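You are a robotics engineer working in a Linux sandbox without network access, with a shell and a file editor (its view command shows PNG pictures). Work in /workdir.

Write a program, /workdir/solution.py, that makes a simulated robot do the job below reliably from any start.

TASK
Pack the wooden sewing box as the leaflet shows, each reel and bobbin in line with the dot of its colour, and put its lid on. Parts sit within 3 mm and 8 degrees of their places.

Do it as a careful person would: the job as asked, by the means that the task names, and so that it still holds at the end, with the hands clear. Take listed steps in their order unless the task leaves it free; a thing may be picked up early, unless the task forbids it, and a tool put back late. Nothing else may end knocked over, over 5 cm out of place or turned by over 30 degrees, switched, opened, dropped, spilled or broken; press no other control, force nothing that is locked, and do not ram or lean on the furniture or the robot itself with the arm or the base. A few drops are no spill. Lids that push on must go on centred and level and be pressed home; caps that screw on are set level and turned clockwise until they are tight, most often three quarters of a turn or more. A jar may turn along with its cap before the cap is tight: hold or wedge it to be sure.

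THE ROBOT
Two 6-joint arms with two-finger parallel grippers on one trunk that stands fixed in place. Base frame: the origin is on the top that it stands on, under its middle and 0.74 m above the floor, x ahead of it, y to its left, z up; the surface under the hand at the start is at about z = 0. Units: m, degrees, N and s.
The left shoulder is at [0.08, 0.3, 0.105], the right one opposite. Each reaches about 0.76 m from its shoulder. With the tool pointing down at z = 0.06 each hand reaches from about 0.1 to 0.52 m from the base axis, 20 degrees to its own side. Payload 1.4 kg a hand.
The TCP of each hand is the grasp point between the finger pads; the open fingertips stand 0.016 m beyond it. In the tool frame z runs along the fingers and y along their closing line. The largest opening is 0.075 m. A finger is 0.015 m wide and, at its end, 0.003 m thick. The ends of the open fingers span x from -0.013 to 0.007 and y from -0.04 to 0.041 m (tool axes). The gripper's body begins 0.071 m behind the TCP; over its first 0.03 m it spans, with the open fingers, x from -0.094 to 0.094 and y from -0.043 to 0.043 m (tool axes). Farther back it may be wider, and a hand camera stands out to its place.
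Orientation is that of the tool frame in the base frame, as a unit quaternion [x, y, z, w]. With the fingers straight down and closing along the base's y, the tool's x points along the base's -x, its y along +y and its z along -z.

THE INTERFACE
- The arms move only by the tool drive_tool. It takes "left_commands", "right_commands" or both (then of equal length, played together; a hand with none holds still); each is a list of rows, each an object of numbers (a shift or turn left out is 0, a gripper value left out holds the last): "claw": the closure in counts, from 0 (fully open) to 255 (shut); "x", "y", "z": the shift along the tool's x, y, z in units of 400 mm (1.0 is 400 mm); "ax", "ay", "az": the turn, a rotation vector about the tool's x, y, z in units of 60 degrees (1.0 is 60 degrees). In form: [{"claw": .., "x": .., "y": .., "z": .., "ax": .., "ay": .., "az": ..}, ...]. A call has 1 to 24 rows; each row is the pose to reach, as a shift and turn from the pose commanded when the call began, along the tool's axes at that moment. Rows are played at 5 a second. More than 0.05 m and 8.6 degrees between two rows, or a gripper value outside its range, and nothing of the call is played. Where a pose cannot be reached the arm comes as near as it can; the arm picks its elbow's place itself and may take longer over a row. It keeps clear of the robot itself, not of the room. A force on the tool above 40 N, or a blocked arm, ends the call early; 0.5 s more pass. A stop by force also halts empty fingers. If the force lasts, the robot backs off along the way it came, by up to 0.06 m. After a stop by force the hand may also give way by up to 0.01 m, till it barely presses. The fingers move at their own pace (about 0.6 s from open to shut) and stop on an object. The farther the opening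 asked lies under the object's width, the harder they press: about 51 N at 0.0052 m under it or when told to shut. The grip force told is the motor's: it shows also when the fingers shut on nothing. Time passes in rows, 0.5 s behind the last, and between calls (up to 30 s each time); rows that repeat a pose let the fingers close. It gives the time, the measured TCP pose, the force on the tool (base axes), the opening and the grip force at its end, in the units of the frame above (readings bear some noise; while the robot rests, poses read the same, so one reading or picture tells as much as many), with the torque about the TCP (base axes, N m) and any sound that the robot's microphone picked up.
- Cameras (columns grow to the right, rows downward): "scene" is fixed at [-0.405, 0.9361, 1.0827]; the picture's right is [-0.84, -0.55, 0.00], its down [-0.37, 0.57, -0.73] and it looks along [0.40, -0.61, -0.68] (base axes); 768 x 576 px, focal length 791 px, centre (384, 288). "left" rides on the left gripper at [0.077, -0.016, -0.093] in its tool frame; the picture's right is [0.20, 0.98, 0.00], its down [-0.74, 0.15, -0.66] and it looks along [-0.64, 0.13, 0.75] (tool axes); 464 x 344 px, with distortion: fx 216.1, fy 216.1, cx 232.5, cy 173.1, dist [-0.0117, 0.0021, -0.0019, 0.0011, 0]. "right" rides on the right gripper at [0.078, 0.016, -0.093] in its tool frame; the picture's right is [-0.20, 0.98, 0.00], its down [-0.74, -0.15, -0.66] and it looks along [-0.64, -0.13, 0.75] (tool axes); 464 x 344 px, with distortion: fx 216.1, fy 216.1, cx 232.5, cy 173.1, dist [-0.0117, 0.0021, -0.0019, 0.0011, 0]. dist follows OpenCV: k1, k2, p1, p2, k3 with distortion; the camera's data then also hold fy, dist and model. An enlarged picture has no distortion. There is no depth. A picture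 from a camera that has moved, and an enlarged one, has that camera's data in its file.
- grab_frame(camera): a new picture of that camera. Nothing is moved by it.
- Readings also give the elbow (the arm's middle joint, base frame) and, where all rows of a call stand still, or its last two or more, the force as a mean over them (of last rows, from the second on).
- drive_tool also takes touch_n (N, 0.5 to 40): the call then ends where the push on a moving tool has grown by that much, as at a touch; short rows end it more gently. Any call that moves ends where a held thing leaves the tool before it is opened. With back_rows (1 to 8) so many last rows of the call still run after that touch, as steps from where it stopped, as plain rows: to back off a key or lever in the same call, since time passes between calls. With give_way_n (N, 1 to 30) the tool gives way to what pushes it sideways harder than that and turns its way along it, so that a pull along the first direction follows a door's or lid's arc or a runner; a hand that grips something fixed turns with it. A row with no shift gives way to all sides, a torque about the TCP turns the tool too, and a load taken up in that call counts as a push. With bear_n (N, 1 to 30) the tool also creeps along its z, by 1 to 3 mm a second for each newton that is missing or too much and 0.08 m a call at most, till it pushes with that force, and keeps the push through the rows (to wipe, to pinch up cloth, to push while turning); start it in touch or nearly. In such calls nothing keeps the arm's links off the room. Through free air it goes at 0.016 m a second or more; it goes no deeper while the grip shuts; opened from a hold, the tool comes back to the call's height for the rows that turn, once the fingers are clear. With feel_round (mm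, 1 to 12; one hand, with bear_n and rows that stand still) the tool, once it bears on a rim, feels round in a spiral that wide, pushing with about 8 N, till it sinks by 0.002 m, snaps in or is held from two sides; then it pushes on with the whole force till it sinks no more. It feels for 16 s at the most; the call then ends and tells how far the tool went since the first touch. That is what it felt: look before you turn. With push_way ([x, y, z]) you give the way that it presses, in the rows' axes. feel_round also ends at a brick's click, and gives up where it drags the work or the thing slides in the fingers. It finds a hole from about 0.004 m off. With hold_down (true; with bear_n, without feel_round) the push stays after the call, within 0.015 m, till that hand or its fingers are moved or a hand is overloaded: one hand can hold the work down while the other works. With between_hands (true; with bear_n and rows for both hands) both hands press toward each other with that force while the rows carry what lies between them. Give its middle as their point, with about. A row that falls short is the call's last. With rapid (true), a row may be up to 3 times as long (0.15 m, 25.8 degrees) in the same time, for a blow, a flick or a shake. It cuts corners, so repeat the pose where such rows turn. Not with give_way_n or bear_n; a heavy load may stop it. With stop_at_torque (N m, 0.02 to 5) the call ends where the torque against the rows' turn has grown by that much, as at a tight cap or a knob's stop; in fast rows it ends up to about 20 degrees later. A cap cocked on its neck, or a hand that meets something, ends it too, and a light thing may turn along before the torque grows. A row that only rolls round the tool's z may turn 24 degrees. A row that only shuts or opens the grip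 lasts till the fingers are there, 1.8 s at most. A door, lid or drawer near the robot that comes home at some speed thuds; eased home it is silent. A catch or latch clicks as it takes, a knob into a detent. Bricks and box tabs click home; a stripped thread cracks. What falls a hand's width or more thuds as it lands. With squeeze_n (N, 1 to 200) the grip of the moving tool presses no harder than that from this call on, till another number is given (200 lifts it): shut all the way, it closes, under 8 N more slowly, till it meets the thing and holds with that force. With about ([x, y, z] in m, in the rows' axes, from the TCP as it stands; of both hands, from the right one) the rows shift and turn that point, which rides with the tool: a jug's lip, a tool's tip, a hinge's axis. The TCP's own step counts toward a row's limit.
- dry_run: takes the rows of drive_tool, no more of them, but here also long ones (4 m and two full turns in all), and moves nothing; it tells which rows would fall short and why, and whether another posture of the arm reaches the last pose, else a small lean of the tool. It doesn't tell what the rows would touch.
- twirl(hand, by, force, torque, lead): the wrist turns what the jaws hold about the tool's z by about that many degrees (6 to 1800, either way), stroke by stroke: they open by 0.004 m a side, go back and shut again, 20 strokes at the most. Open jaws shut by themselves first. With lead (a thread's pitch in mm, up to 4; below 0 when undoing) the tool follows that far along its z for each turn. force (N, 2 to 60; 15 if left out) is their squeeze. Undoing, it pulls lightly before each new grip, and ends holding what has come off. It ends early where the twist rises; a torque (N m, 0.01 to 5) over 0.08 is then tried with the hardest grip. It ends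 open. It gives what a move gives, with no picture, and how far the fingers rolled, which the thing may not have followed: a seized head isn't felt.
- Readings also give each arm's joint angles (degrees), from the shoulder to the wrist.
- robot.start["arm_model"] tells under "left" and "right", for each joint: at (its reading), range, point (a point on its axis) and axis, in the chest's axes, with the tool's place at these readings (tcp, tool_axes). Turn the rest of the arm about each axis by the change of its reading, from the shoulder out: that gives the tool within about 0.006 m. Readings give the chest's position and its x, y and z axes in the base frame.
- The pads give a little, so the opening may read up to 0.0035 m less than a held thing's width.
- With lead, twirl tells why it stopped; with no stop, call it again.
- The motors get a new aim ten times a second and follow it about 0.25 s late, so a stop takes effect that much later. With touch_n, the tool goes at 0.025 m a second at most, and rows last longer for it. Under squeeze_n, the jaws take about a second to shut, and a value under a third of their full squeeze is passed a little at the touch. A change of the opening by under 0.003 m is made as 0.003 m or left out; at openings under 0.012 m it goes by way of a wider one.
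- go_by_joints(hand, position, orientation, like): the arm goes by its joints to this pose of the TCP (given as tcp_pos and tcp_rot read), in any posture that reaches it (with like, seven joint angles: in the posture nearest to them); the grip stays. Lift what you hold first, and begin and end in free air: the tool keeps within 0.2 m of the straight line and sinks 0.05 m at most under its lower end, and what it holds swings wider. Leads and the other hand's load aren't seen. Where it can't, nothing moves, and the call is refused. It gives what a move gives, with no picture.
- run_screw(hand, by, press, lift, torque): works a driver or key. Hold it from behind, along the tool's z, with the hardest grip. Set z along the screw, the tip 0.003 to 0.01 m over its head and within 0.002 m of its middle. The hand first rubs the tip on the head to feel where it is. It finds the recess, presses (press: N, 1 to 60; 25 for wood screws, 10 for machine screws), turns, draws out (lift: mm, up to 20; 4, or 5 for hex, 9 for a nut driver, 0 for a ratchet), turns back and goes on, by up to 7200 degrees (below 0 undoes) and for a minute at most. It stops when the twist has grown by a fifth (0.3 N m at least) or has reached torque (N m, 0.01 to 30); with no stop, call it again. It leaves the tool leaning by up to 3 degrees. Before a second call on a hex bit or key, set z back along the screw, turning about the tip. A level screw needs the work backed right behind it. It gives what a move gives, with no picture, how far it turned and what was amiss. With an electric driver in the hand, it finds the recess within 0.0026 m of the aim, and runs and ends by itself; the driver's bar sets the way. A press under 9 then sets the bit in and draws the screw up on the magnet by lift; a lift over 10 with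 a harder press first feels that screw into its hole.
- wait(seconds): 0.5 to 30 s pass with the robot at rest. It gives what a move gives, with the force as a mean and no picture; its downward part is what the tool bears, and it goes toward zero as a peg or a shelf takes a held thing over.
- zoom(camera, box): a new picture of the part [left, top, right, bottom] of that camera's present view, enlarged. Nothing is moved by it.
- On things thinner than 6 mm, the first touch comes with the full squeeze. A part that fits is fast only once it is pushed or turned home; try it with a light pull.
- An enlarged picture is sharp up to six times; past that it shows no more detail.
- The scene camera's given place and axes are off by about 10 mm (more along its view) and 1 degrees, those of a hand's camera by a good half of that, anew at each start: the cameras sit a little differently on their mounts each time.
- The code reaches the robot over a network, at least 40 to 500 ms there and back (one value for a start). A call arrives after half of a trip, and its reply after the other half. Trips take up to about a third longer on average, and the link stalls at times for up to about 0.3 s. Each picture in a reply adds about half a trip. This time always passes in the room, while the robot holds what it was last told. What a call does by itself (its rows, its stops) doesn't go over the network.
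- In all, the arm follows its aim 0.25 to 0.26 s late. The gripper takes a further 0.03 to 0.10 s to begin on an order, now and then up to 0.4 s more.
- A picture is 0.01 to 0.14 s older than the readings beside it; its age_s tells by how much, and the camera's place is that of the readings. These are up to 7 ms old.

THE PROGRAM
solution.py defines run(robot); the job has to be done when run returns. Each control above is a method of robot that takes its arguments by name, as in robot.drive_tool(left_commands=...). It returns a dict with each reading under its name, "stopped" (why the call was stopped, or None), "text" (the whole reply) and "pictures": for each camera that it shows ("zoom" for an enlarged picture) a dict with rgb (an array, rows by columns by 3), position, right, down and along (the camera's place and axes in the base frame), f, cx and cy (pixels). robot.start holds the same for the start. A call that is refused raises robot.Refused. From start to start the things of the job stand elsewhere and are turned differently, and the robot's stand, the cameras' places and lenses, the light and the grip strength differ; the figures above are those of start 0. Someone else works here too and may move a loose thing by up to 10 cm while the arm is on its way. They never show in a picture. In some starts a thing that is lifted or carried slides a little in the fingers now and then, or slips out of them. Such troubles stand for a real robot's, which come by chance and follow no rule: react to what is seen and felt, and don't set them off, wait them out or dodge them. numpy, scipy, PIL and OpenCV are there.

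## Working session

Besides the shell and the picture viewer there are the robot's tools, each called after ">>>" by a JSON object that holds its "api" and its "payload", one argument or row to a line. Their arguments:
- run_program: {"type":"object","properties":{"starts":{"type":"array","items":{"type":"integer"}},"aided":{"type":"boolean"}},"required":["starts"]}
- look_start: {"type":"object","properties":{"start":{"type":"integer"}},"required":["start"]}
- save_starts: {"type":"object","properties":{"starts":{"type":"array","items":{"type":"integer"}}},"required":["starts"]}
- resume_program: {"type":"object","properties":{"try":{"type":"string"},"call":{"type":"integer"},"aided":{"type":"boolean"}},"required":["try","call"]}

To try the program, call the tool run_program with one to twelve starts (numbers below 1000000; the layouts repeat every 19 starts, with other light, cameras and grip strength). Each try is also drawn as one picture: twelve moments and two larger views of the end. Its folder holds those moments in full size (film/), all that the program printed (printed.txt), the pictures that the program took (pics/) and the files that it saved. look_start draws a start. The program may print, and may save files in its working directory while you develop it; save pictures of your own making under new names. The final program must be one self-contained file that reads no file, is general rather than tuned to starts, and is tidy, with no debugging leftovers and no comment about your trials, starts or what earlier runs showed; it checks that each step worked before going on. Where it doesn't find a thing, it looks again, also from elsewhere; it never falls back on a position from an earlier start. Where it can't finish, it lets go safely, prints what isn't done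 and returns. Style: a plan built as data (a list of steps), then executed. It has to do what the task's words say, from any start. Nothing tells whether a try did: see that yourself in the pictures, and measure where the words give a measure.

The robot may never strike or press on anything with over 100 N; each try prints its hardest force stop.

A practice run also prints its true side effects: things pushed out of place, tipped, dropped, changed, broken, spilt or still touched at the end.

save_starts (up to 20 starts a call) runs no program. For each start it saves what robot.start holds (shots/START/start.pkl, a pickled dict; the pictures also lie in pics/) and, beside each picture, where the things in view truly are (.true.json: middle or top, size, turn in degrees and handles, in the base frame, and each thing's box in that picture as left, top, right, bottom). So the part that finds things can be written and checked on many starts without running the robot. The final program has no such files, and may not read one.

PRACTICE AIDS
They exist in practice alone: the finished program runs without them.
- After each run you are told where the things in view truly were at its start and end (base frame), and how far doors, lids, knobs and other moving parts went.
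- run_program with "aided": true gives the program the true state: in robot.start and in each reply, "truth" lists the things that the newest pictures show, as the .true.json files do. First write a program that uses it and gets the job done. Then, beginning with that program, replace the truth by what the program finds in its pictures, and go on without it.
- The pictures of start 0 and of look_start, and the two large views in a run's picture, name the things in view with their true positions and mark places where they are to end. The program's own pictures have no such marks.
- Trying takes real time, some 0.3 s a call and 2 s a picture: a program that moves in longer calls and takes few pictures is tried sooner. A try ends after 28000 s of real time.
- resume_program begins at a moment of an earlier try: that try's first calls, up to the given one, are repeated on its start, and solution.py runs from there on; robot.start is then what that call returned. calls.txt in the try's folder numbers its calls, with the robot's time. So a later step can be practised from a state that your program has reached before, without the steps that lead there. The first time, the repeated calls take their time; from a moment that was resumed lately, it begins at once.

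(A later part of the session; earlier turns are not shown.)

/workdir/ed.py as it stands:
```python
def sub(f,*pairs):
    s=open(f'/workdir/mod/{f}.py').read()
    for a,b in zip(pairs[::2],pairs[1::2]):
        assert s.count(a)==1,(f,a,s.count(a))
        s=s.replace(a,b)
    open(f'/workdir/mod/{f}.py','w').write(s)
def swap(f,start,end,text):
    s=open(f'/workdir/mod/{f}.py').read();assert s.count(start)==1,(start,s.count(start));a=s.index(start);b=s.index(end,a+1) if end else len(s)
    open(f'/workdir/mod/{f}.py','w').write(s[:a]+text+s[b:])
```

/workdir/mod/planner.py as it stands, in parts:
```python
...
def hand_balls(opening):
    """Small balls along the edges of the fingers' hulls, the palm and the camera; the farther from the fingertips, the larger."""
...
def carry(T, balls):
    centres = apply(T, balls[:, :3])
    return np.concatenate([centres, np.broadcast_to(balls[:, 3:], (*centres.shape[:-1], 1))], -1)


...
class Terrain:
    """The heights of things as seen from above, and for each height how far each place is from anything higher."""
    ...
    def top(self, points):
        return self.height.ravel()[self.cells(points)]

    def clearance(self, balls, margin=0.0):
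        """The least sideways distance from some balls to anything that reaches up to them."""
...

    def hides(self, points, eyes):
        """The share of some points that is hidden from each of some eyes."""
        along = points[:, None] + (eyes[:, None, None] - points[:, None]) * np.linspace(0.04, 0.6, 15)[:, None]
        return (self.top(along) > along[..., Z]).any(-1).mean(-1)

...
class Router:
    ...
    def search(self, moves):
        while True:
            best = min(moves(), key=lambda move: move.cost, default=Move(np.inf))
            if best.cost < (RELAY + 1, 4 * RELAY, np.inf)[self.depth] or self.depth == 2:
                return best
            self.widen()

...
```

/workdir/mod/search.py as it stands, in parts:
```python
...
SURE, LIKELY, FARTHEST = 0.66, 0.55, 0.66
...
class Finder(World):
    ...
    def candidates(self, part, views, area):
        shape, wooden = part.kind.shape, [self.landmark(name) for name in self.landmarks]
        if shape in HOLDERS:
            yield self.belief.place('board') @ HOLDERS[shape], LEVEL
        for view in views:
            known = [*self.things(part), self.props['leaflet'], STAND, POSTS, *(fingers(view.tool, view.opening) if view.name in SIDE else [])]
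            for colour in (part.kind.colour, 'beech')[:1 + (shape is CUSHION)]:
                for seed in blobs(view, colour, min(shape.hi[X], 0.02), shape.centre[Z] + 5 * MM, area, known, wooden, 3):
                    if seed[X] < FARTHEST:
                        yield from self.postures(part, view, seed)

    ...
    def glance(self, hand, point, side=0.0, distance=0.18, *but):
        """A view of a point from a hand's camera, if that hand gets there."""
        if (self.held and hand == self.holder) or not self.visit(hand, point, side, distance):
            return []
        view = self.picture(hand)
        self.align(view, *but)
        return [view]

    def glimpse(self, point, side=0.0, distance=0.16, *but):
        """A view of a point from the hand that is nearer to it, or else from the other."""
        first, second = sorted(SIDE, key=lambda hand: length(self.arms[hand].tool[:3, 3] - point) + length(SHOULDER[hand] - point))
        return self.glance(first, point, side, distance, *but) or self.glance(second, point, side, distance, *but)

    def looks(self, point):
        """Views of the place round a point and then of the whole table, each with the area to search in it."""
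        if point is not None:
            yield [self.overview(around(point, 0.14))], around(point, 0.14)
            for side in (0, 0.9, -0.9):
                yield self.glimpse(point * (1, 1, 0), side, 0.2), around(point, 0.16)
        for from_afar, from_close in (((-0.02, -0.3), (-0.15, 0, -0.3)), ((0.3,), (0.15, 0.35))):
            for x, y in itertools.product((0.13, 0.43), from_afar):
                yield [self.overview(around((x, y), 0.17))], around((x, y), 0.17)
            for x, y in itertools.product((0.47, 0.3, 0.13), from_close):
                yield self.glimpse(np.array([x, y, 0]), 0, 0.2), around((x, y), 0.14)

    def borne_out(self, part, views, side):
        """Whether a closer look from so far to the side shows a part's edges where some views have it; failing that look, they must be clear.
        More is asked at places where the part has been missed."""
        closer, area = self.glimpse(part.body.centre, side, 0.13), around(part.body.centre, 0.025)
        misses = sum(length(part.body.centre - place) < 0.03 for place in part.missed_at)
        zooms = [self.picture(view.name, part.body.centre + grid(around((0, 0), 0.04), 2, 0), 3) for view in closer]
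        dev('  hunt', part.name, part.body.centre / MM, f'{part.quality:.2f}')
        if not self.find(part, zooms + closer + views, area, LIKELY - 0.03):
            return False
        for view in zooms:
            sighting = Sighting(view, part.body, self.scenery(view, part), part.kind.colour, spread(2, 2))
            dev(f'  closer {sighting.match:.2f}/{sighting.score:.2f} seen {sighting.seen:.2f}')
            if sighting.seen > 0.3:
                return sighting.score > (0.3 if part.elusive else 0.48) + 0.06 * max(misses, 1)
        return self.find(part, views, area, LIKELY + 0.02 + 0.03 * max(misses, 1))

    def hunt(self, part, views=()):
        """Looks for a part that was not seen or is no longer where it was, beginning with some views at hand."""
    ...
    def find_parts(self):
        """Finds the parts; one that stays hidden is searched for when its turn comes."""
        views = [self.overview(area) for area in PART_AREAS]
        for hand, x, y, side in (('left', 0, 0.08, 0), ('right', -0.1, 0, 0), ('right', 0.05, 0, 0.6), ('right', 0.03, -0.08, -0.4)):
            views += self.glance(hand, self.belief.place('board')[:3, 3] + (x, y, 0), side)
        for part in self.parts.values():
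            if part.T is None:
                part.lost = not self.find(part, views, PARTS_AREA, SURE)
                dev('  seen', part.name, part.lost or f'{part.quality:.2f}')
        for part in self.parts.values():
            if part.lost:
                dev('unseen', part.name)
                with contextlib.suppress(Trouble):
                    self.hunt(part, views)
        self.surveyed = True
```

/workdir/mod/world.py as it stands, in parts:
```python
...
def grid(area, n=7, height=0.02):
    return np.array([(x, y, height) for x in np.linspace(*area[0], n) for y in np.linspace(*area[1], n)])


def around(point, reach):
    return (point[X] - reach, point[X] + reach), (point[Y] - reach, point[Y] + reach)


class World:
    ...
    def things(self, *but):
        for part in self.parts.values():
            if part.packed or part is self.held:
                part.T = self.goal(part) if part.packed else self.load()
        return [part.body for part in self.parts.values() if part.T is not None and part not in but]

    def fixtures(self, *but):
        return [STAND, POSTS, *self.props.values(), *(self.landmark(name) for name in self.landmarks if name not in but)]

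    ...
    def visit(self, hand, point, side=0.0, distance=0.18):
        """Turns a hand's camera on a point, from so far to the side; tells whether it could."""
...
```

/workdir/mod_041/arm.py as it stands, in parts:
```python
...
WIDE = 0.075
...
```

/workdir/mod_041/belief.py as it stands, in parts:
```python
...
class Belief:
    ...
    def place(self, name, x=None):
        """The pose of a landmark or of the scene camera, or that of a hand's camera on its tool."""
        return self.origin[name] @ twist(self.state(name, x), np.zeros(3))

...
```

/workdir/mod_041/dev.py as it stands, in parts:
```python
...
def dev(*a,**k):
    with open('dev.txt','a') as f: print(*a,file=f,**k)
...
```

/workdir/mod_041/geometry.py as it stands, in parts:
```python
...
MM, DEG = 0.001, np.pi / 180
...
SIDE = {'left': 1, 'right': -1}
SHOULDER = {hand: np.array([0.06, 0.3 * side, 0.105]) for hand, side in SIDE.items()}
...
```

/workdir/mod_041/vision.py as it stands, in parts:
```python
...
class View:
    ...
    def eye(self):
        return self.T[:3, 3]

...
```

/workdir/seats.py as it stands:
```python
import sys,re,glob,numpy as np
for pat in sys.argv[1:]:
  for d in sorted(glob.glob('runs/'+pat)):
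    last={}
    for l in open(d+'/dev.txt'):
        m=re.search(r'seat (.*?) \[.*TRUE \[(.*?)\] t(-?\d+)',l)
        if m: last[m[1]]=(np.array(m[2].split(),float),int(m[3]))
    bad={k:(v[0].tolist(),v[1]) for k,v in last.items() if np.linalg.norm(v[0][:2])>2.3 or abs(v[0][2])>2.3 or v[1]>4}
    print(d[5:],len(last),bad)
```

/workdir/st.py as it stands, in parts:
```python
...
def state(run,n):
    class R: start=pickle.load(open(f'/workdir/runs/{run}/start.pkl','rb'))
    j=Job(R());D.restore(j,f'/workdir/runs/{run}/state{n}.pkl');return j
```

```bash
cd /workdir && export OMP_NUM_THREADS=1 && python seats.py '042*'; sed -n '20,70p' runs/042_start3011/dev.txt | cut -c1-120; cat pm.py st.py
```

```text
042_start3011 9 {}
042_start3013 15 {}
042_start3014 15 {}
042_start3015 15 {'yellow reel': ([0.9, 0.8, -0.6], 180)}
042_start3016 15 {'red reel': ([0.3, 1.0, -0.6], 180)}
042_start3017 15 {}
042_start3018 15 {'yellow reel': ([0.2, -0.3, -0.6], 180)}
042_start3019 15 {}
042_start3020 16 {}
042_start3021 15 {}
042_start3022 15 {'needle tube': ([0.3, 1.4, -0.6], 180)}
042_start3023 15 {}
  seen yellow bobbin 0.72
  seen blue bobbin 0.86
  seen red bobbin 0.89
  seen black bobbin True
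  seen white bobbin 0.74
  seen thimble True
unseen black bobbin
  hunt black bobbin [ 267.6 -443.4   14.9] 0.56
  hunt black bobbin [560.8  40.8   5.7] 0.48
  hunt black bobbin [ 155.3 -451.6    5.7] 0.55
  hunt black bobbin [260.4 326.8  18.8] 0.54
  hunt black bobbin [444.5 181.5  14.3] 0.59
  closer 0.93/0.18 seen 1.00
  hunt black bobbin [451.8 222.1  14.1] 0.59
  closer 0.78/0.17 seen 0.82
  hunt black bobbin [438.5 147.1  18.2] 0.64
  closer -0.00/0.22 seen 0.30
  found black bobbin [438.2 147.2  18.7] [-1. -0. -0.]
unseen thimble
red reel 198 369 427
    0.94/0.76 0.94/0.76 seen 0.97 study [-0.2 -1.   0.8] tilt 0.9 TRUE [-0.1  0.8 -0.2] t0
  take left cost 0.5 room 13.7 above 0.2
  down [ 0.5  1.1 -0.6] [-0.1  0.  -0.2  0.1  0.1  0. ]
  grip 28.6 30.0 [0.4 0.4 3.4]
    0.81/0.63 0.81/0.64 seen 1.00 load [-0.3  0.2 -0.6] [ 0.4 -0.2 -0.1] TRUE [ 1.2  1.6 -0.9] t1
  put cost 0.5 room 4.2 True [317.2 300.2   8.6]
    box 0.83    0.87/0.71 0.87/0.71 seen 1.00 load [ 0.1  0.  -0. ] [-0.1  0.1  0. ] TRUE [ 0.4  0.  -0.5] t0
    box 0.81    0.89/0.69 0.89/0.70 seen 1.00 load [-0.   0.  -0.2] [-0.2  0.4  0. ] TRUE [ 0.5 -0.2 -1. ] t1
  hover [0. 0. 0.] [-0.2 -0.3  0.2] 3.7
  in 21.1 lag 0.4 [-0.3 -0.   0.2] 21.5 [-1.  -0.2 -0.6]
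  in 12.1 lag -0.0 [-0.2  0.8  0.2] 12.1 [ 0.9 -0.4  1.1]
  in 3.1 lag 0.1 [0.4 0.7 0.1] 3.3 [-0.5 -0.9 -0.3]
  in -2.0 lag 2.1 [0.4 0.5 0.1] 0.1 [0.4 0.7 2.5]
    0.90/0.78 0.90/0.78 seen 1.00 seat red reel [-0.   0.4  0. ] tilt 1.1 TRUE [-0.4  0.8 -0.6] t0
blue reel 232 427 489
    0.89/0.72 0.89/0.72 seen 1.00 study [-1.7 -0.2  1.2] tilt 0.4 TRUE [ 2.1 -0.6 -0.8] t0
  take left cost 1.7 room 32.2 above 0.8
  down [ 0.5  0.6 -0.1] [ 0.  -0.3  0.  -0.   0.   0. ]
  grip 28.4 30.0 [-0.3  0.7 -0.1]
    0.91/0.69 0.91/0.70 seen 1.00 load [-1.8 -0.   0. ] [ 0.7 -0.2 -0.3] TRUE [ 1.1  0.  -1.3] t1
  put cost 1.1 room 4.2 True [354.7 293.5   8.6]
    box 0.84    0.88/0.66 0.89/0.58 seen 1.00 load [-0.  0. -0.] [-0.  -0.1  0.1] TRUE [ 0.5 -0.7 -0.8] t1
    box 0.80    0.88/0.66 0.87/0.66 seen 0.92 load [ 0.1 -0.  -0.4] [-0.1 -0.3  0. ] TRUE [ 0.1 -0.2 -0.9] t0
  hover [0. 0. 0.] [-0.1 -0.4  0.1] 2.6
  in 21.1 lag 0.2 [ 0.2 -0.   0.1] 21.3 [ 0.4 -0.8 -0.5]
  in 12.1 lag -0.0 [-0.4  0.1  0. ] 12.1 [-0.2 -0.3  0.4]
  in 3.1 lag -1.1 [-0.5  0.6  0. ] 2.0 [ 0.7 -1.1 -0.1]
  in -2.0 lag 1.9 [0.  0.7 0. ] -0.1 [-0.7 -0.7  4.3]
    0.91/0.82 0.92/0.82 seen 0.67 seat blue reel [-0.6  0.2  0.5] tilt 0.7 TRUE [ 0.2 -0.7 -0.6] t0
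black reel 265 482 547
    0.84/0.68 0.83/0.68 seen 1.00 study [-0.9  0.5  7.5] tilt 0.3 TRUE [ 0.3  1.  -3.1] t0
"""pm.py RUN FIRST COUNT [cols]: montage of the program's own pictures from picture number FIRST on"""
from dv import *
import glob,os
run,first,n=sys.argv[1],int(sys.argv[2]),int(sys.argv[3]);cols=int(sys.argv[4]) if len(sys.argv)>4 else 3
fs=sorted(glob.glob(f'runs/{run}/pics/*.png'),key=lambda f:int(os.path.basename(f).split('_')[0]))
calls=[int(l.split()[0]) for l in open(f'runs/{run}/calls.txt') if l.split()[-1] in('zoom','grab_frame')]
fs=fs[len(fs)-len(calls):];ims=[]
for c,f in [(c,f) for c,f in zip(calls,fs) if c>=first][:n]:
    im=np.array(Image.open(f).convert('RGB').resize((464,348)));cv2.putText(im,f'{c} {os.path.basename(f)}',(2,12),0,0.45,(255,0,255),1);ims.append(im)
mont(ims,'a',cols)
import sys,pickle,time; sys.path.insert(0,'/workdir/mod')
from job import *
import dev as D
def state(run,n):
    class R: start=pickle.load(open(f'/workdir/runs/{run}/start.pkl','rb'))
    j=Job(R());D.restore(j,f'/workdir/runs/{run}/state{n}.pkl');return j
```

```bash
cd /workdir && export OMP_NUM_THREADS=1 && python pm.py 042_start3011 30 25 5
```

```text
(no output)
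```

View /workdir/v/a.png

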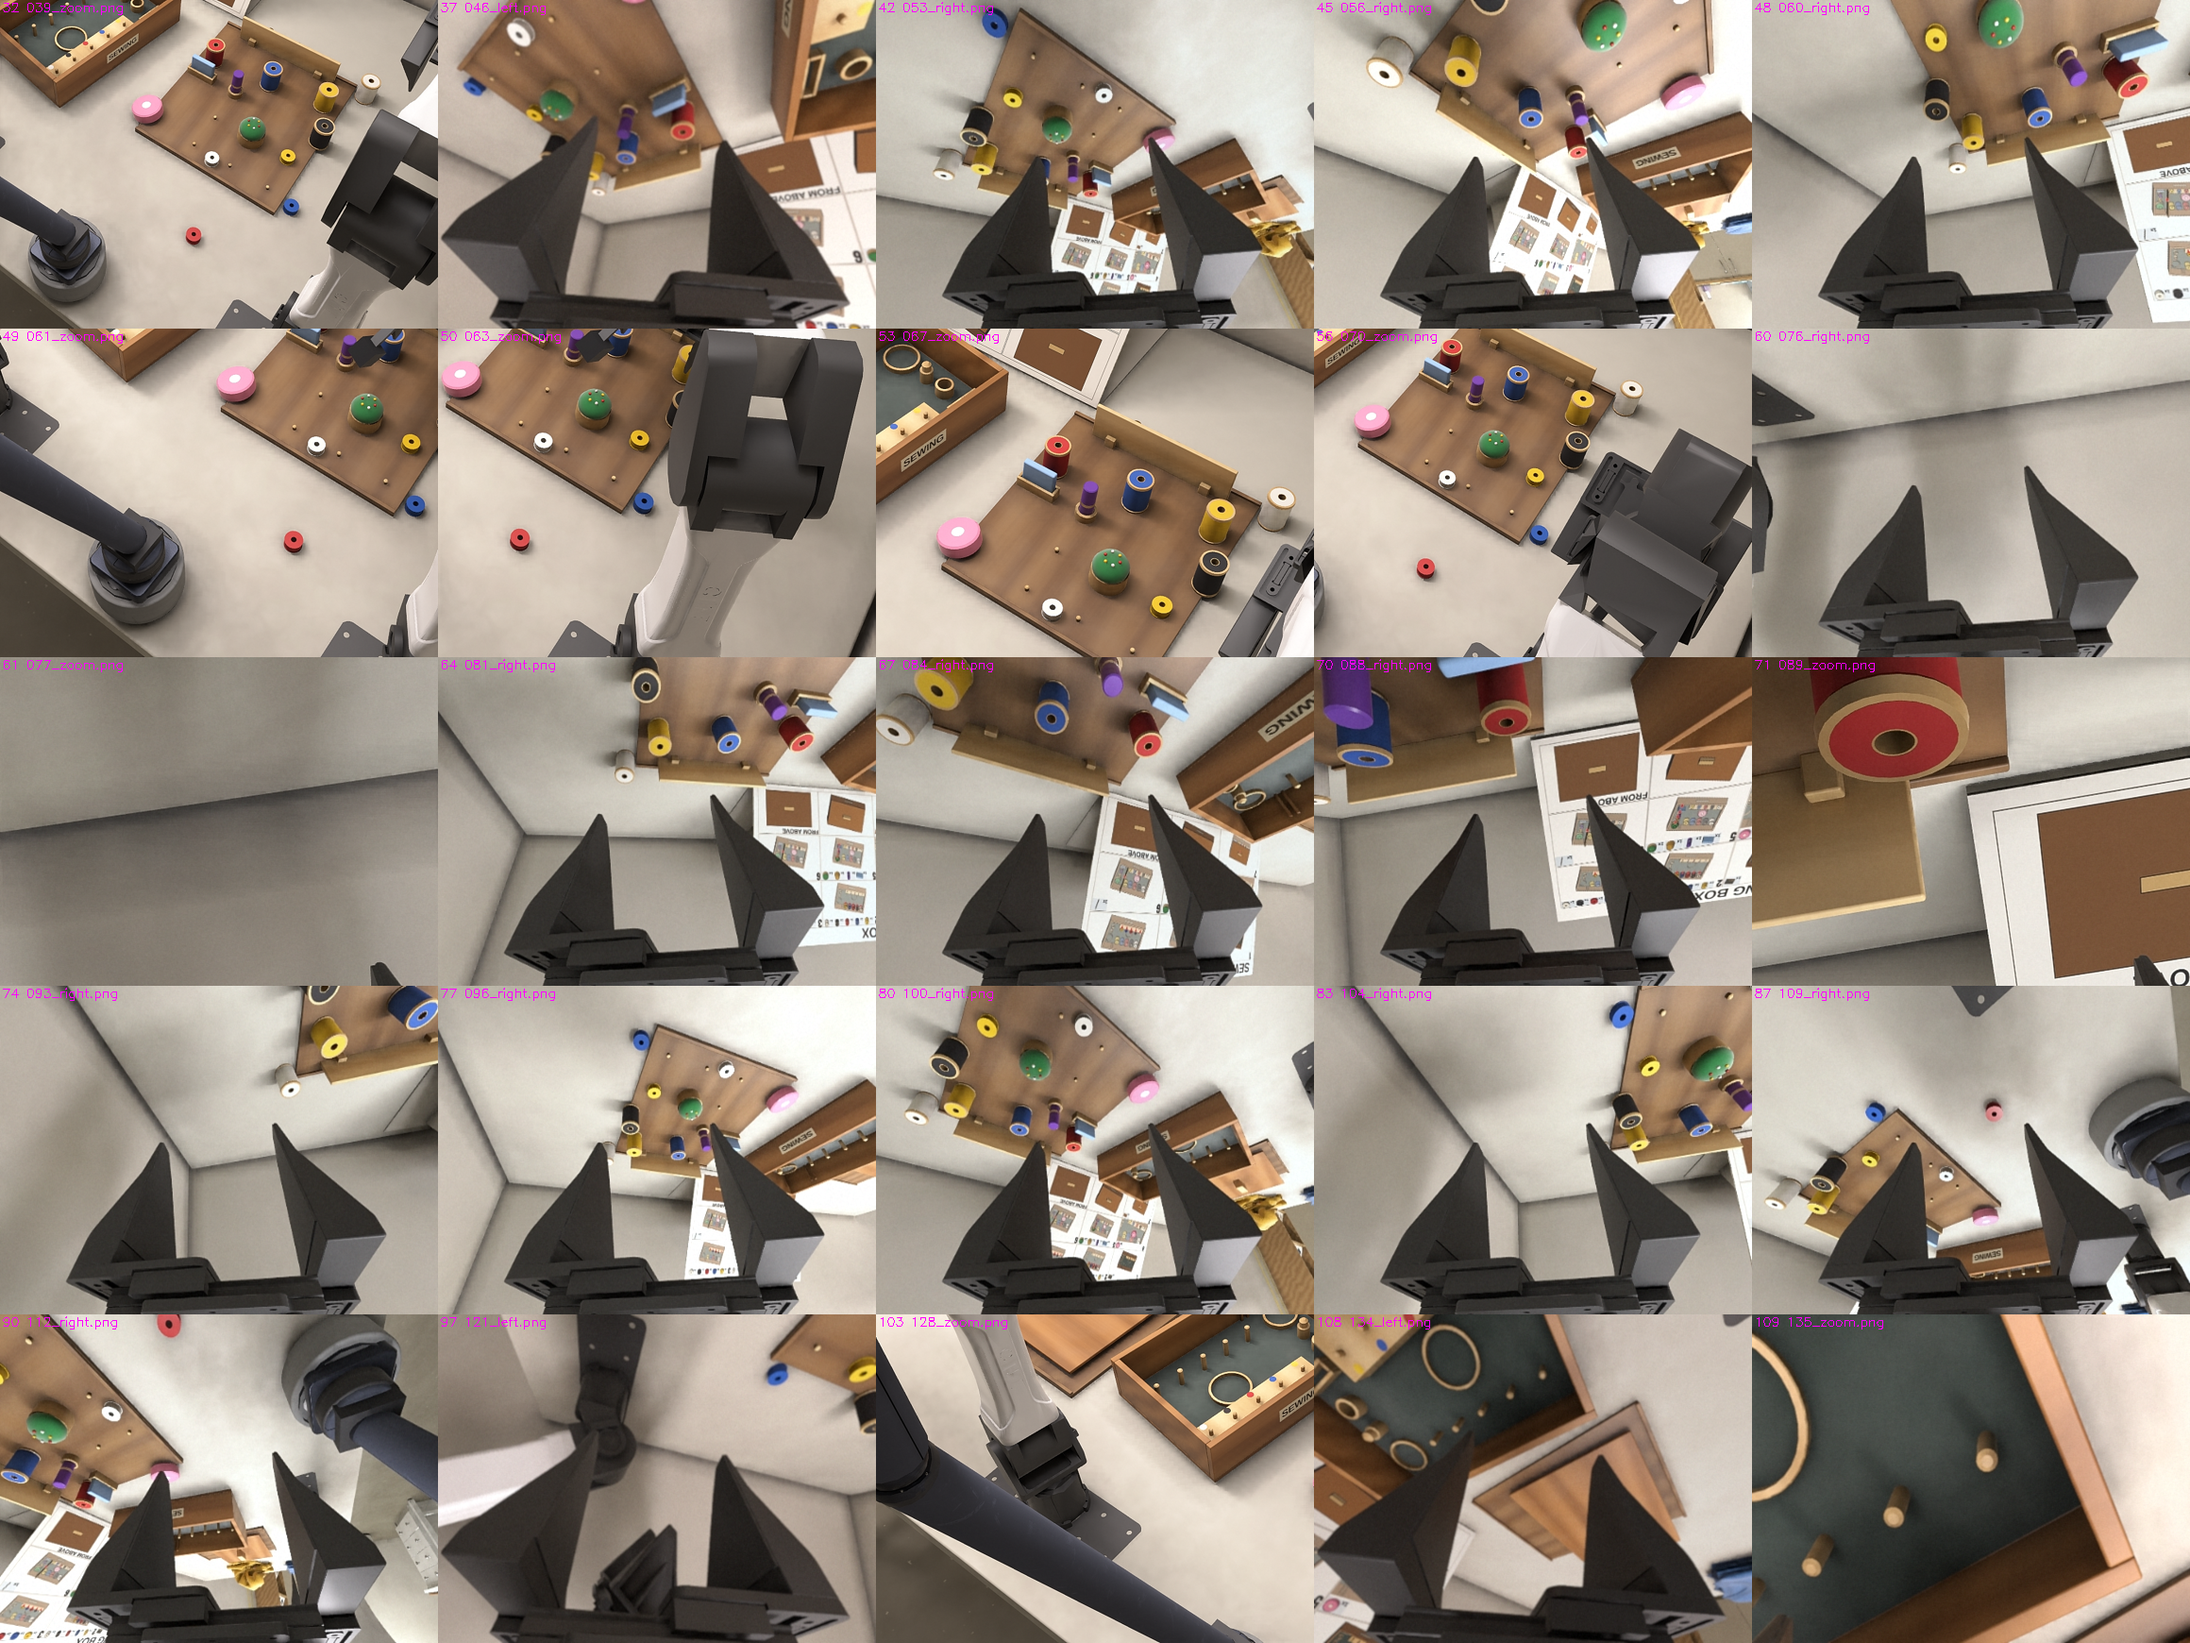

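```bash
cd /workdir && sed -n '/^class World/,$p' mod/world.py
```

```text
class World:
    """What is known of the table, and the looks that keep it up to date."""

    def __init__(self, robot):
        self.robot, self.belief = robot, Belief(robot.start)
        self.arms = {hand: Arm(robot, hand, self.belief) for hand in SIDE}
        self.gain = {name: white_balance(picture['rgb']) for name, picture in robot.start['pictures'].items()}
        self.lens = {name: View(name, picture, self.gain[name]) for name, picture in robot.start['pictures'].items()}
        self.parts = {part.name: part for part in make_parts()}
        self.landmarks, self.props, self.wall, self.dots = {}, {}, -0.39, np.zeros((5, 5))
        self.surveyed, self.held, self.holder, self.grip = False, None, None, None

    # ------------------------------------------------------------ bodies

    def landmark(self, name):
        return Body(self.landmarks[name], self.belief.place(name))

    def goal(self, part):
        x, y, z, yaw = part.seat
        if part.kind.colour in THREADS:
            x = COLUMNS[self.threads().index(part.kind.colour)]
        return self.belief.place('box') @ shift(x * MM, y * MM, z * MM) @ turn(Z, yaw * DEG)

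    def threads(self):
        """The dots' colours from one end of the shelf to the other."""
        return tuple(THREADS[k] for k in linear_sum_assignment(self.dots)[1])

    def load(self):
        return self.belief.tool(self.holder) @ self.grip

    def covered(self):
        """Whether the lid lies on the box, be it askew."""
        lid = self.parts['lid']
        return lid.T is not None and lid is not self.held and length((lid.T - self.belief.place('box'))[:2, 3]) < 0.08

    def things(self, *but):
        for part in self.parts.values():
            if part.packed or part is self.held:
                part.T = self.goal(part) if part.packed else self.load()
        return [part.body for part in self.parts.values() if part.T is not None and part not in but]

    def fixtures(self, *but):
        return [STAND, POSTS, *self.props.values(), *(self.landmark(name) for name in self.landmarks if name not in but)]

    def scenery(self, view, *but):
        """All bodies that a view may show, but for some."""
        bodies = [TABLE, *self.fixtures(*but), *self.things(*but)]
        if view.name in SIDE:
            bodies += [Body(PALM, view.tool), *fingers(view.tool, view.opening)]
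        return bodies

    def terrain(self, *but):
        wall = Body(Shape([(-90, 760, -600, self.wall / MM, 0, 600, 'table')], pitch=100), np.eye(4))
        return Terrain([wall, OVER_PLATES, *self.fixtures(), *self.things(self.held, *but), *([] if self.surveyed else [UNEXPLORED])])

    # ------------------------------------------------------------ moving about

    def travel(self, hand, goal, opening=None, then=()):
        """Takes an arm to some joint angles, if it can then go on to others."""
        arm = self.arms[hand]
        if np.abs(goal - arm.q).max() > 0.8 * DEG:
            gripper = hand_balls(round(max(arm.opening, opening or 0), 2))[::2]
            load = apply(self.grip, self.held.kind.outline[::2]) if self.held and hand == self.holder else np.zeros((1, 3))
            for way in routes(self.belief, self.terrain(), hand, goal, gripper, np.c_[load, np.full(len(load), MM)])[:12:3]:
                if arm.allowed([*way, *then]):
                    return arm.follow(way, opening)
            raise NoWay(f'no free way for the {hand} arm')

    def park(self, *hands):
        for hand in hands:
            try:
                self.travel(hand, PARKED[hand])
            except NoWay:
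                self.arms[hand].rise(0.05)
                self.travel(hand, PARKED[hand])

    def unblock(self, points):
        """Moves the arms to where they hide the fewest of some points from the scene camera."""
        eye = self.belief.camera('scene')[:3, 3]
        rays = unit(points - eye)
        for hand, postures in ASIDE.items():
            balls = self.belief.balls(hand, np.vstack([self.belief.q[hand], postures]))
            centres = balls[..., :3] - eye
            hidden = ((centres ** 2).sum(-1)[..., None] - (centres @ rays.T) ** 2 < (balls[..., 3:] + 0.01) ** 2).any(1).mean(1)
            cost = hidden[1:] + 0.015 * length(postures - self.belief.q[hand]) + 0.02
            for k in np.argsort(cost)[:np.sum(cost < hidden[0])]:
                with contextlib.suppress(NoWay):
                    self.travel(hand, postures[k])
                    break

    def face(self, hand, point, normal):
        """Turns the idle hand, well away from the busy one, so that its camera sees a point of a face beyond the fingertips."""
        tools, balls = self.belief.tool(hand, LOOKOUTS), self.belief.balls(hand, LOOKOUTS)[:, BALLS[:, 0] >= 2]
        rays = unit(point - (tools @ self.belief.place(hand))[:, :3, 3])
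        free = (self.terrain().clearance(balls) > 4 * MM) & (gap_between(balls, self.belief.balls(self.holder)) > 0.07)
        merit = dot(tools[:, :3, :3] @ (-0.85, 0, 0.52), rays) + 0.5 * np.minimum(np.abs(rays @ normal), 0.7) + 3 * free
        for k in np.argsort(0.07 * length(LOOKOUTS - PARKED[hand]) - merit)[:9:4]:
            with contextlib.suppress(NoWay):
                return self.travel(hand, LOOKOUTS[k], WIDE)

    def visit(self, hand, point, side=0.0, distance=0.18):
        """Turns a hand's camera on a point, from so far to the side; tells whether it could."""
        out = point - SHOULDER[hand]
        yaw, tilt, far = np.array(list(itertools.product(np.arange(-75, 76, 15) * DEG, np.arange(0, 46, 15) * DEG, (0.1, 0.13, 0.17, 0.22)))).T
        tools = shift(*point) @ turn(Z, np.arctan2(out[Y], out[X]) + yaw) @ turn(Y, np.pi - tilt) @ shift(0.35 * far - 0.04, 0, -far)
        q, (other,) = self.belief.joints(hand, tools), set(SIDE) - {hand}
        free = (joint_room(q) > 3 * DEG) & (tools[:, Z, 3] > 0.11) & (self.terrain().clearance(carry(tools, hand_balls(WIDE)[::2]), 0.018) > 0)
        cost = np.where(free, np.abs(yaw - side) + tilt + 8 * np.abs(far - distance), np.inf)
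        for k in np.argsort(cost)[:min(np.isfinite(cost).sum(), 4)]:
            with contextlib.suppress(NoWay):
                self.park(other)
                self.travel(hand, q[k], WIDE)
                return True
        return False

    # ------------------------------------------------------------ looking

    def picture(self, name, points=None, most=6.0):
        """A view of a camera, enlarged up to most times to hold some points."""
        if points is None:
            picture = self.robot.grab_frame(camera=name)['pictures'][name]
        else:
            lens = self.lens[name]
            lens.T = self.belief.camera(name)
            uv = np.clip(lens.project(points), 0, lens.size)
            size = np.clip((np.ptp(uv, axis=0) / lens.size).max(), 1 / most, 1) * lens.size
            corner = np.clip((uv.min(0) + uv.max(0) - size) / 2, 0, lens.size - size)
            picture = self.robot.zoom(camera=name, box=np.r_[corner, corner + size].astype(int).tolist())['pictures']['zoom']
        view = View(name, picture, self.gain[name])
        if name in SIDE:
            self.belief.moved(name, inverse(name, view.T @ inv(self.belief.origin[name])))
            view.tool, view.opening = self.belief.tool(name), self.arms[name].opening
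        self.belief.frame(view)
        view.truth = self.robot.truth  # dev
        return view

    def align(self, view, *but):
        """Corrects the belief by the landmarks in a view, and tells how well each one that should show did."""
        scores, board = {}, self.belief.place('board') if 'board' in self.landmarks else None
        for name in [name for name in self.landmarks if name not in but]:
            body = self.landmark(name)
            if view.shows(view.project(apply(body.T, body.shape.points[::7]))).mean() > 0.03:
                fit = self.belief.learn(view, functools.partial(self.belief.place, name), [body], self.scenery(view, name, *but))
                scores |= {name: fit.score} if fit.count >= 40 else {}
                if view.name in SIDE:
                    view.tool = self.belief.tool(view.name)
        if board is not None:
            for thing in (*self.parts.values(), *self.props.values()):
                if thing.T is not None:
                    thing.T = self.belief.place('board') @ inv(board) @ thing.T
        return scores

    def overview(self, area, *but):
        self.unblock(grid(area))
        view = self.picture('scene', grid(area))
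        self.align(view, *but)
        return view

    def calibrate(self, view, steps, place, bodies, others):
        """Finds how a camera sits on its mount from some bodies of the robot, trying steps to all sides; tells whether they showed well."""
        def fitted(guess):
            belief = copy.deepcopy(self.belief)
            belief.state(view.name)[:] += guess
            belief.frame(view)
            fit = belief.learn(view, functools.partial(place, belief), bodies, others, noise=spread(0.2, 0.15))
            return fit.score * min(fit.count / 200, 1) ** 0.25, belief

        score, best = max(map(fitted, np.vstack([np.zeros(6), steps, -steps])), key=lambda tried: tried[0])
        dev('calibrate', view.name, f'{score:.2f}', best.state(view.name) / np.repeat([MM, DEG], 3))
        if score > 0.55:
            self.belief.x, self.belief.P = best.x, best.P
        return score > 0.55

    def calibrate_hand(self, hand):
        view = self.picture(hand, apply(self.belief.tool(hand), [(x, y, z) for x, z in ((0.01, 0.035), (-0.05, -0.05)) for y in (-0.06, 0.06)]))
        return self.calibrate(view, np.eye(3, 6) * np.c_[[7, 7, 11]] * MM, lambda belief, x: belief.tool(hand, x=x), fingers(view.tool, view.opening), [])

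    def calibrate_scene(self):
        steps = np.pad([(1, 1), (1, -1), (0, 2), (2, 0)], ((0, 0), (3, 1))) * 0.9 * DEG
        return self.calibrate(self.picture('scene'), steps, lambda belief, x: np.eye(4), [STAND], [TABLE, POSTS])
```

```bash
cd /workdir && export OMP_NUM_THREADS=1 && python - <<'E'
from ed import *
sub('world','''        """Turns a hand's camera on a point, from so far to the side; tells whether it could."""
        out = point - SHOULDER[hand]
''','''        """Turns a hand's camera on a point, from so far to the side and from where little hides it; tells whether it could."""
        out, terrain = point - SHOULDER[hand], self.terrain()
''','''(self.terrain().clearance(carry(tools, hand_balls(WIDE)[::2]), 0.018) > 0)
        cost = np.where(free, np.abs(yaw - side) + tilt + 8 * np.abs(far - distance), np.inf)
''','''(terrain.clearance(carry(tools, hand_balls(WIDE)[::2]), 0.018) > 0)
        known, sights = Terrain([*self.fixtures(), *self.things(self.held)]), grid(around(point, 0.012), 3, max(point[Z], 0.01))
        sights[:, Z] = np.clip(known.top(sights) + MM, sights[:, Z], sights[:, Z] + 0.025)
        hidden = known.hides(sights, (tools @ self.belief.place(hand))[:, :3, 3], 90)
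        cost = np.where(free, np.abs(yaw - side) + tilt + 8 * np.abs(far - distance) + 3 * hidden, np.inf)
''')
sub('planner','def hides(self, points, eyes):','def hides(self, points, eyes, steps=15):','np.linspace(0.04, 0.6, 15)','np.linspace(0.04, 0.6, steps)')
sub('search','''        for from_afar, from_close in''','''        for y in (-0.04, 0.04):
            behind = self.belief.place('board')[:3, 3] + (0.15, y, 0)
            yield self.glimpse(behind, 0, 0.15), around(behind, 0.1)
        for from_afar, from_close in''',
'Views of the place round a point and then of the whole table, each','Views of the place round a point, of the strip behind the board and then of the whole table, each',
'''if seed[X] < FARTHEST:''','''if seed[X] < FARTHEST and seed[Y] > self.wall:''',
'''LIKELY + 0.02 + 0.03 * max(misses, 1))''','''SURE + 0.03 * misses)''')
E
cat > t2.py <<'E'
from st import *
for run,n in (('042_start3011',198),('042_start3015',None),('042_start3020',None),('042_start3016',None)):
    import glob,re
    n=n or min(int(re.search(r'state(\d+)',f)[1]) for f in glob.glob(f'runs/{run}/state*'))
    j=state(run,n)
    for surveyed in (False,True):
      j.surveyed=surveyed
      for y in (-0.04,0.04):
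        p=j.belief.place('board')[:3,3]+(0.15,y,0)
        for hand in SIDE:
            got=[]
            j.park=lambda *a:None
            j.travel=lambda h,q,o:got.append(q)
            t=time.time();ok=j.visit(hand,p,0,0.15);t=time.time()-t
            if ok:
                tool=j.belief.tool(hand,got[0]);eye=(tool@j.belief.place(hand))[:3,3]
                known=Terrain([*j.fixtures(),*j.things()])
                print(run,surveyed,y,hand,'eye',eye/MM,'tcp',tool[:3,3]/MM,[known.hides(np.array([p+(dx,0,0.01)]),eye[None],200)[0] for dx in(-0.015,-0.005,0.005,0.02)],round(t,2))
            else: print(run,surveyed,y,hand,'none')
E
python t2.py
```

```text
042_start3011 False -0.04 left eye [326.1 -26.8 180.6] tcp [424.4 -59.8 137.5] [np.float64(1.0), np.float64(1.0), np.float64(1.0), np.float64(1.0)] 0.06
042_start3011 False -0.04 right eye [ 303.1 -174.3  179.4] tcp [ 421.7 -145.5  137.5] [np.float64(1.0), np.float64(1.0), np.float64(1.0), np.float64(1.0)] 0.04
042_start3011 False 0.04 left eye [381.2 234.2 144.4] tcp [440.2 139.9 129.4] [np.float64(1.0), np.float64(1.0), np.float64(0.0), np.float64(0.0)] 0.04
042_start3011 False 0.04 right eye [ 314.7 -123.   179.4] tcp [428.2 -78.1 137.5] [np.float64(1.0), np.float64(1.0), np.float64(1.0), np.float64(1.0)] 0.04
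042_start3011 True -0.04 left eye [483.9 185.2 144.4] tcp [504.9  75.9 129.4] [np.float64(0.0), np.float64(0.0), np.float64(0.0), np.float64(0.0)] 0.14
042_start3011 True -0.04 right eye [ 468.8 -323.8  179.4] tcp [ 503.2 -206.7  137.5] [np.float64(0.0), np.float64(0.0), np.float64(0.0), np.float64(0.0)] 0.15
042_start3011 True 0.04 left eye [453.  260.1 144.4] tcp [485.6 153.7 129.4] [np.float64(1.0), np.float64(0.0), np.float64(0.0), np.float64(0.0)] 0.15
042_start3011 True 0.04 right eye [ 442.4 -236.4  179.4] tcp [ 490.9 -124.4  137.5] [np.float64(1.0), np.float64(0.0), np.float64(0.0), np.float64(0.0)] 0.15
042_start3015 False -0.04 left eye [409.3  85.2 143.9] tcp [438.1 -24.7 129.4] [np.float64(1.0), np.float64(0.0), np.float64(0.0), np.float64(0.0)] 0.05
042_start3015 False -0.04 right eye [ 309.9 -265.7  229.8] tcp [ 410.7 -234.   159.2] [np.float64(1.0), np.float64(1.0), np.float64(1.0), np.float64(0.0)] 0.05
042_start3015 False 0.04 left eye [396.  113.4 215.3] tcp [432.3  13.7 172. ] [np.float64(1.0), np.float64(0.0), np.float64(0.0), np.float64(0.0)] 0.05
042_start3015 False 0.04 right eye [ 323.2 -212.2  229.8] tcp [ 416.8 -163.3  159.2] [np.float64(1.0), np.float64(1.0), np.float64(1.0), np.float64(0.0)] 0.05
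042_start3015 True -0.04 left eye [409.3  85.2 143.9] tcp [438.1 -24.7 129.4] [np.float64(1.0), np.float64(0.0), np.float64(0.0), np.float64(0.0)] 0.14
042_start3015 True -0.04 right eye [416.  -69.2 194.8] tcp [ 447.6 -170.   124.1] [np.float64(1.0), np.float64(0.0), np.float64(0.0), np.float64(0.0)] 0.14
042_start3015 True 0.04 left eye [405.5  74.3 180.8] tcp [441.9 -25.3 137.5] [np.float64(1.0), np.float64(0.0), np.float64(0.0), np.float64(0.0)] 0.14
042_start3015 True 0.04 right eye [ 429.9 -263.8  194.8] tcp [ 461.6 -163.   124.1] [np.float64(0.0), np.float64(0.0), np.float64(0.0), np.float64(0.0)] 0.14
042_start3020 False -0.04 left eye [304.8   0.3 133.4] tcp [394.  -68.2 129.4] [np.float64(1.0), np.float64(1.0), np.float64(1.0), np.float64(1.0)] 0.05
042_start3020 False -0.04 right eye [ 304.  -228.8  186.7] tcp [ 416.4 -224.1  137.5] [np.float64(1.0), np.float64(1.0), np.float64(1.0), np.float64(1.0)] 0.05
042_start3020 False 0.04 left eye [343.4 114.  133.4] tcp [419.3  31.  129.4] [np.float64(1.0), np.float64(1.0), np.float64(1.0), np.float64(0.0)] 0.05
042_start3020 False 0.04 right eye [ 310.9 -182.3  186.7] tcp [ 421.1 -159.7  137.5] [np.float64(1.0), np.float64(1.0), np.float64(1.0), np.float64(1.0)] 0.05
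042_start3020 True -0.04 left eye [434.7  78.8 133.4] tcp [477.7 -25.2 129.4] [np.float64(1.0), np.float64(1.0), np.float64(1.0), np.float64(0.0)] 0.14
042_start3020 True -0.04 right eye [ 427.7 -304.5  200.4] tcp [ 494.9 -235.5  124.1] [np.float64(1.0), np.float64(1.0), np.float64(0.0), np.float64(0.0)] 0.14
042_start3020 True 0.04 left eye [485.  168.6 133.4] tcp [509.2  58.8 129.4] [np.float64(1.0), np.float64(0.0), np.float64(0.0), np.float64(0.0)] 0.14
042_start3020 True 0.04 right eye [ 417.9 -215.   200.4] tcp [ 491.7 -153.2  124.1] [np.float64(1.0), np.float64(1.0), np.float64(0.0), np.float64(0.0)] 0.14
042_start3016 False -0.04 left eye [315.1  49.8 208.7] tcp [409.3 -10.4 172. ] [np.float64(1.0), np.float64(1.0), np.float64(1.0), np.float64(1.0)] 0.04
042_start3016 False -0.04 right eye [ 339.5 -224.8  180.4] tcp [ 435.4 -167.8  137.5] [np.float64(1.0), np.float64(1.0), np.float64(1.0), np.float64(1.0)] 0.04
042_start3016 False 0.04 left eye [375.9 239.  136.2] tcp [440.1 140.6 129.4] [np.float64(1.0), np.float64(1.0), np.float64(0.0), np.float64(0.0)] 0.04
042_start3016 False 0.04 right eye [ 326.1 -122.3  180.4] tcp [428.3 -77.4 137.5] [np.float64(1.0), np.float64(1.0), np.float64(1.0), np.float64(1.0)] 0.05
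042_start3016 True -0.04 left eye [345.1  23.1 174.2] tcp [439.4 -37.1 137.5] [np.float64(1.0), np.float64(1.0), np.float64(1.0), np.float64(1.0)] 0.13
042_start3016 True -0.04 right eye [ 423.2 -204.   194.3] tcp [ 492.2 -135.9  124.1] [np.float64(1.0), np.float64(1.0), np.float64(0.0), np.float64(0.0)] 0.12
042_start3016 True 0.04 left eye [463.1 181.8 174.2] tcp [498.7  75.7 137.5] [np.float64(1.0), np.float64(0.0), np.float64(0.0), np.float64(0.0)] 0.12
042_start3016 True 0.04 right eye [ 450.5 -227.7  180.4] tcp [ 491.1 -123.7  137.5] [np.float64(1.0), np.float64(0.0), np.float64(0.0), np.float64(0.0)] 0.12
```

```bash
cd /workdir && export OMP_NUM_THREADS=1 && python - <<'E'
from ed import *
sub('search','''        for y in (-0.04, 0.04):
            behind = self.belief.place('board')[:3, 3] + (0.15, y, 0)
            yield self.glimpse(behind, 0, 0.15), around(behind, 0.1)
''','''        for hand, y in (('right', -0.04), ('right', 0.04), ('left', 0.03)):
            behind = self.belief.place('board')[:3, 3] + (0.15, y, 0)
            yield self.glance(hand, behind, 0, 0.15), around(behind, 0.12)
''','''        for part in self.parts.values():
            if part.lost:
                dev('unseen', part.name)
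                with contextlib.suppress(Trouble):
                    self.hunt(part, views)
        self.surveyed = True''','''        self.surveyed = True
        for part in self.parts.values():
            if part.lost:
                dev('unseen', part.name)
                with contextlib.suppress(Trouble):
                    self.hunt(part, views)''')
E
python build.py dev; grep -n "surveyed" mod/*.py | grep -v dev.py; for r in 3013 3014 3018 3021; do python sm.py 042_start$r; done; grep -n "TROUBLE" runs/042_start3013/dev.txt runs/042_start3014/dev.txt runs/041_start3007/dev.txt
```

```text
2411 lines
mod/job.py:95:        if self.surveyed and not self.covered():
mod/job.py:156:        if job.surveyed: keep(job, f'state{robot.n}')  # dev
mod/search.py:69:        ray, base = T[:3, 3] - view.eye, self.ground(T[:3, 3], lid) if self.surveyed and not covered else base
mod/search.py:293:        self.surveyed = True
mod/world.py:76:        self.surveyed, self.held, self.holder, self.grip = False, None, None, None
mod/world.py:119:        return Terrain([wall, OVER_PLATES, *self.fixtures(), *self.things(self.held, *but), *([] if self.surveyed else [UNEXPLORED])])
042_start3013
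   END [] 774 1175.1 1508
  redR@45 ; blueR@77 ; whiteR@108 ; blackR@138 ; yellowR@168 ; redB@200 ; whiteB@232 ; blueB@263 [left arm fell short]; yellowB@268 ; blueB@299 w[blue bobbin is not on its se]; blueB@344 ; blackB@374 [black bobbin is not seen whe]; blackB@384 H>relay; blackB@412 b; tape measure@457 ; chalk@490 bbSbbb; pincushion@547 ; thimble@577 ; needle tube@608 ; divider@642 ; lid@731 
042_start3014
   END [] 894 1179.1 1732
  yellowR@51 ; redR@82 ; blueR@114 ; blackR@144 ; whiteR@175 ; yellowB@205 ; blackB@235 b14[black bobbin does not go in]; blackB@336 b13[black bobbin is not on its s]; blackB@438 ; whiteB@479 ; blueB@514 b; redB@557 b; tape measure@597 ; thimble@630 ; chalk@664 b; pincushion@705 b; needle tube@742 ; divider@772 ; lid@851 
042_start3018
   END [] 726 1326.4 1549
  redR@46 ; blueR@80 [blue reel is not seen where ]; whiteR@89 ; blackR@120 >relay; blackR@143 ; yellowR@178 w>relay; yellowR@202 ; blueR@239 H; whiteB@281 ; redB@313 ; blackB@345 ; blueB@375 S; yellowB@406 ; tape measure@438 ; thimble@471 ; chalk@502 b; pincushion@538 ; needle tube@574 ; divider@606 ; lid@689 
042_start3021
   END [] 779 1140.0 1471
  redR@43 ; yellowR@78 ; blueR@111 ; whiteR@146 [right arm was stopped: stopp]; blackR@170 ; whiteR@202 H>relay; whiteR@232 ; whiteB@268 ; yellowB@301 ; blueB@334 wS; redB@379 b; blackB@417 ; tape measure@455 ; chalk@487 bb; pincushion@532 b; thimble@572 ; needle tube@601 ; divider@634 ; lid@735 
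runs/042_start3013/dev.txt:132:TROUBLE the left arm fell short 267
runs/042_start3013/dev.txt:173:TROUBLE the blue bobbin is not on its seat 341
runs/042_start3013/dev.txt:192:TROUBLE the black bobbin is not seen where it was 382
runs/042_start3014/dev.txt:191:TROUBLE the black bobbin does not go in 330
runs/042_start3014/dev.txt:261:TROUBLE the black bobbin is not on its seat 435
runs/041_start3007/dev.txt:71:TROUBLE the blue reel is not seen where it was 146
runs/041_start3007/dev.txt:80:TROUBLE the right arm was stopped: stopped in row 7 (right hand): the held thing left the tool; the commanded pose is now the measured one 162
runs/041_start3007/dev.txt:221:TROUBLE the left arm fell short 463
runs/041_start3007/dev.txt:365:TROUBLE the chalk is not on its seat 713
```

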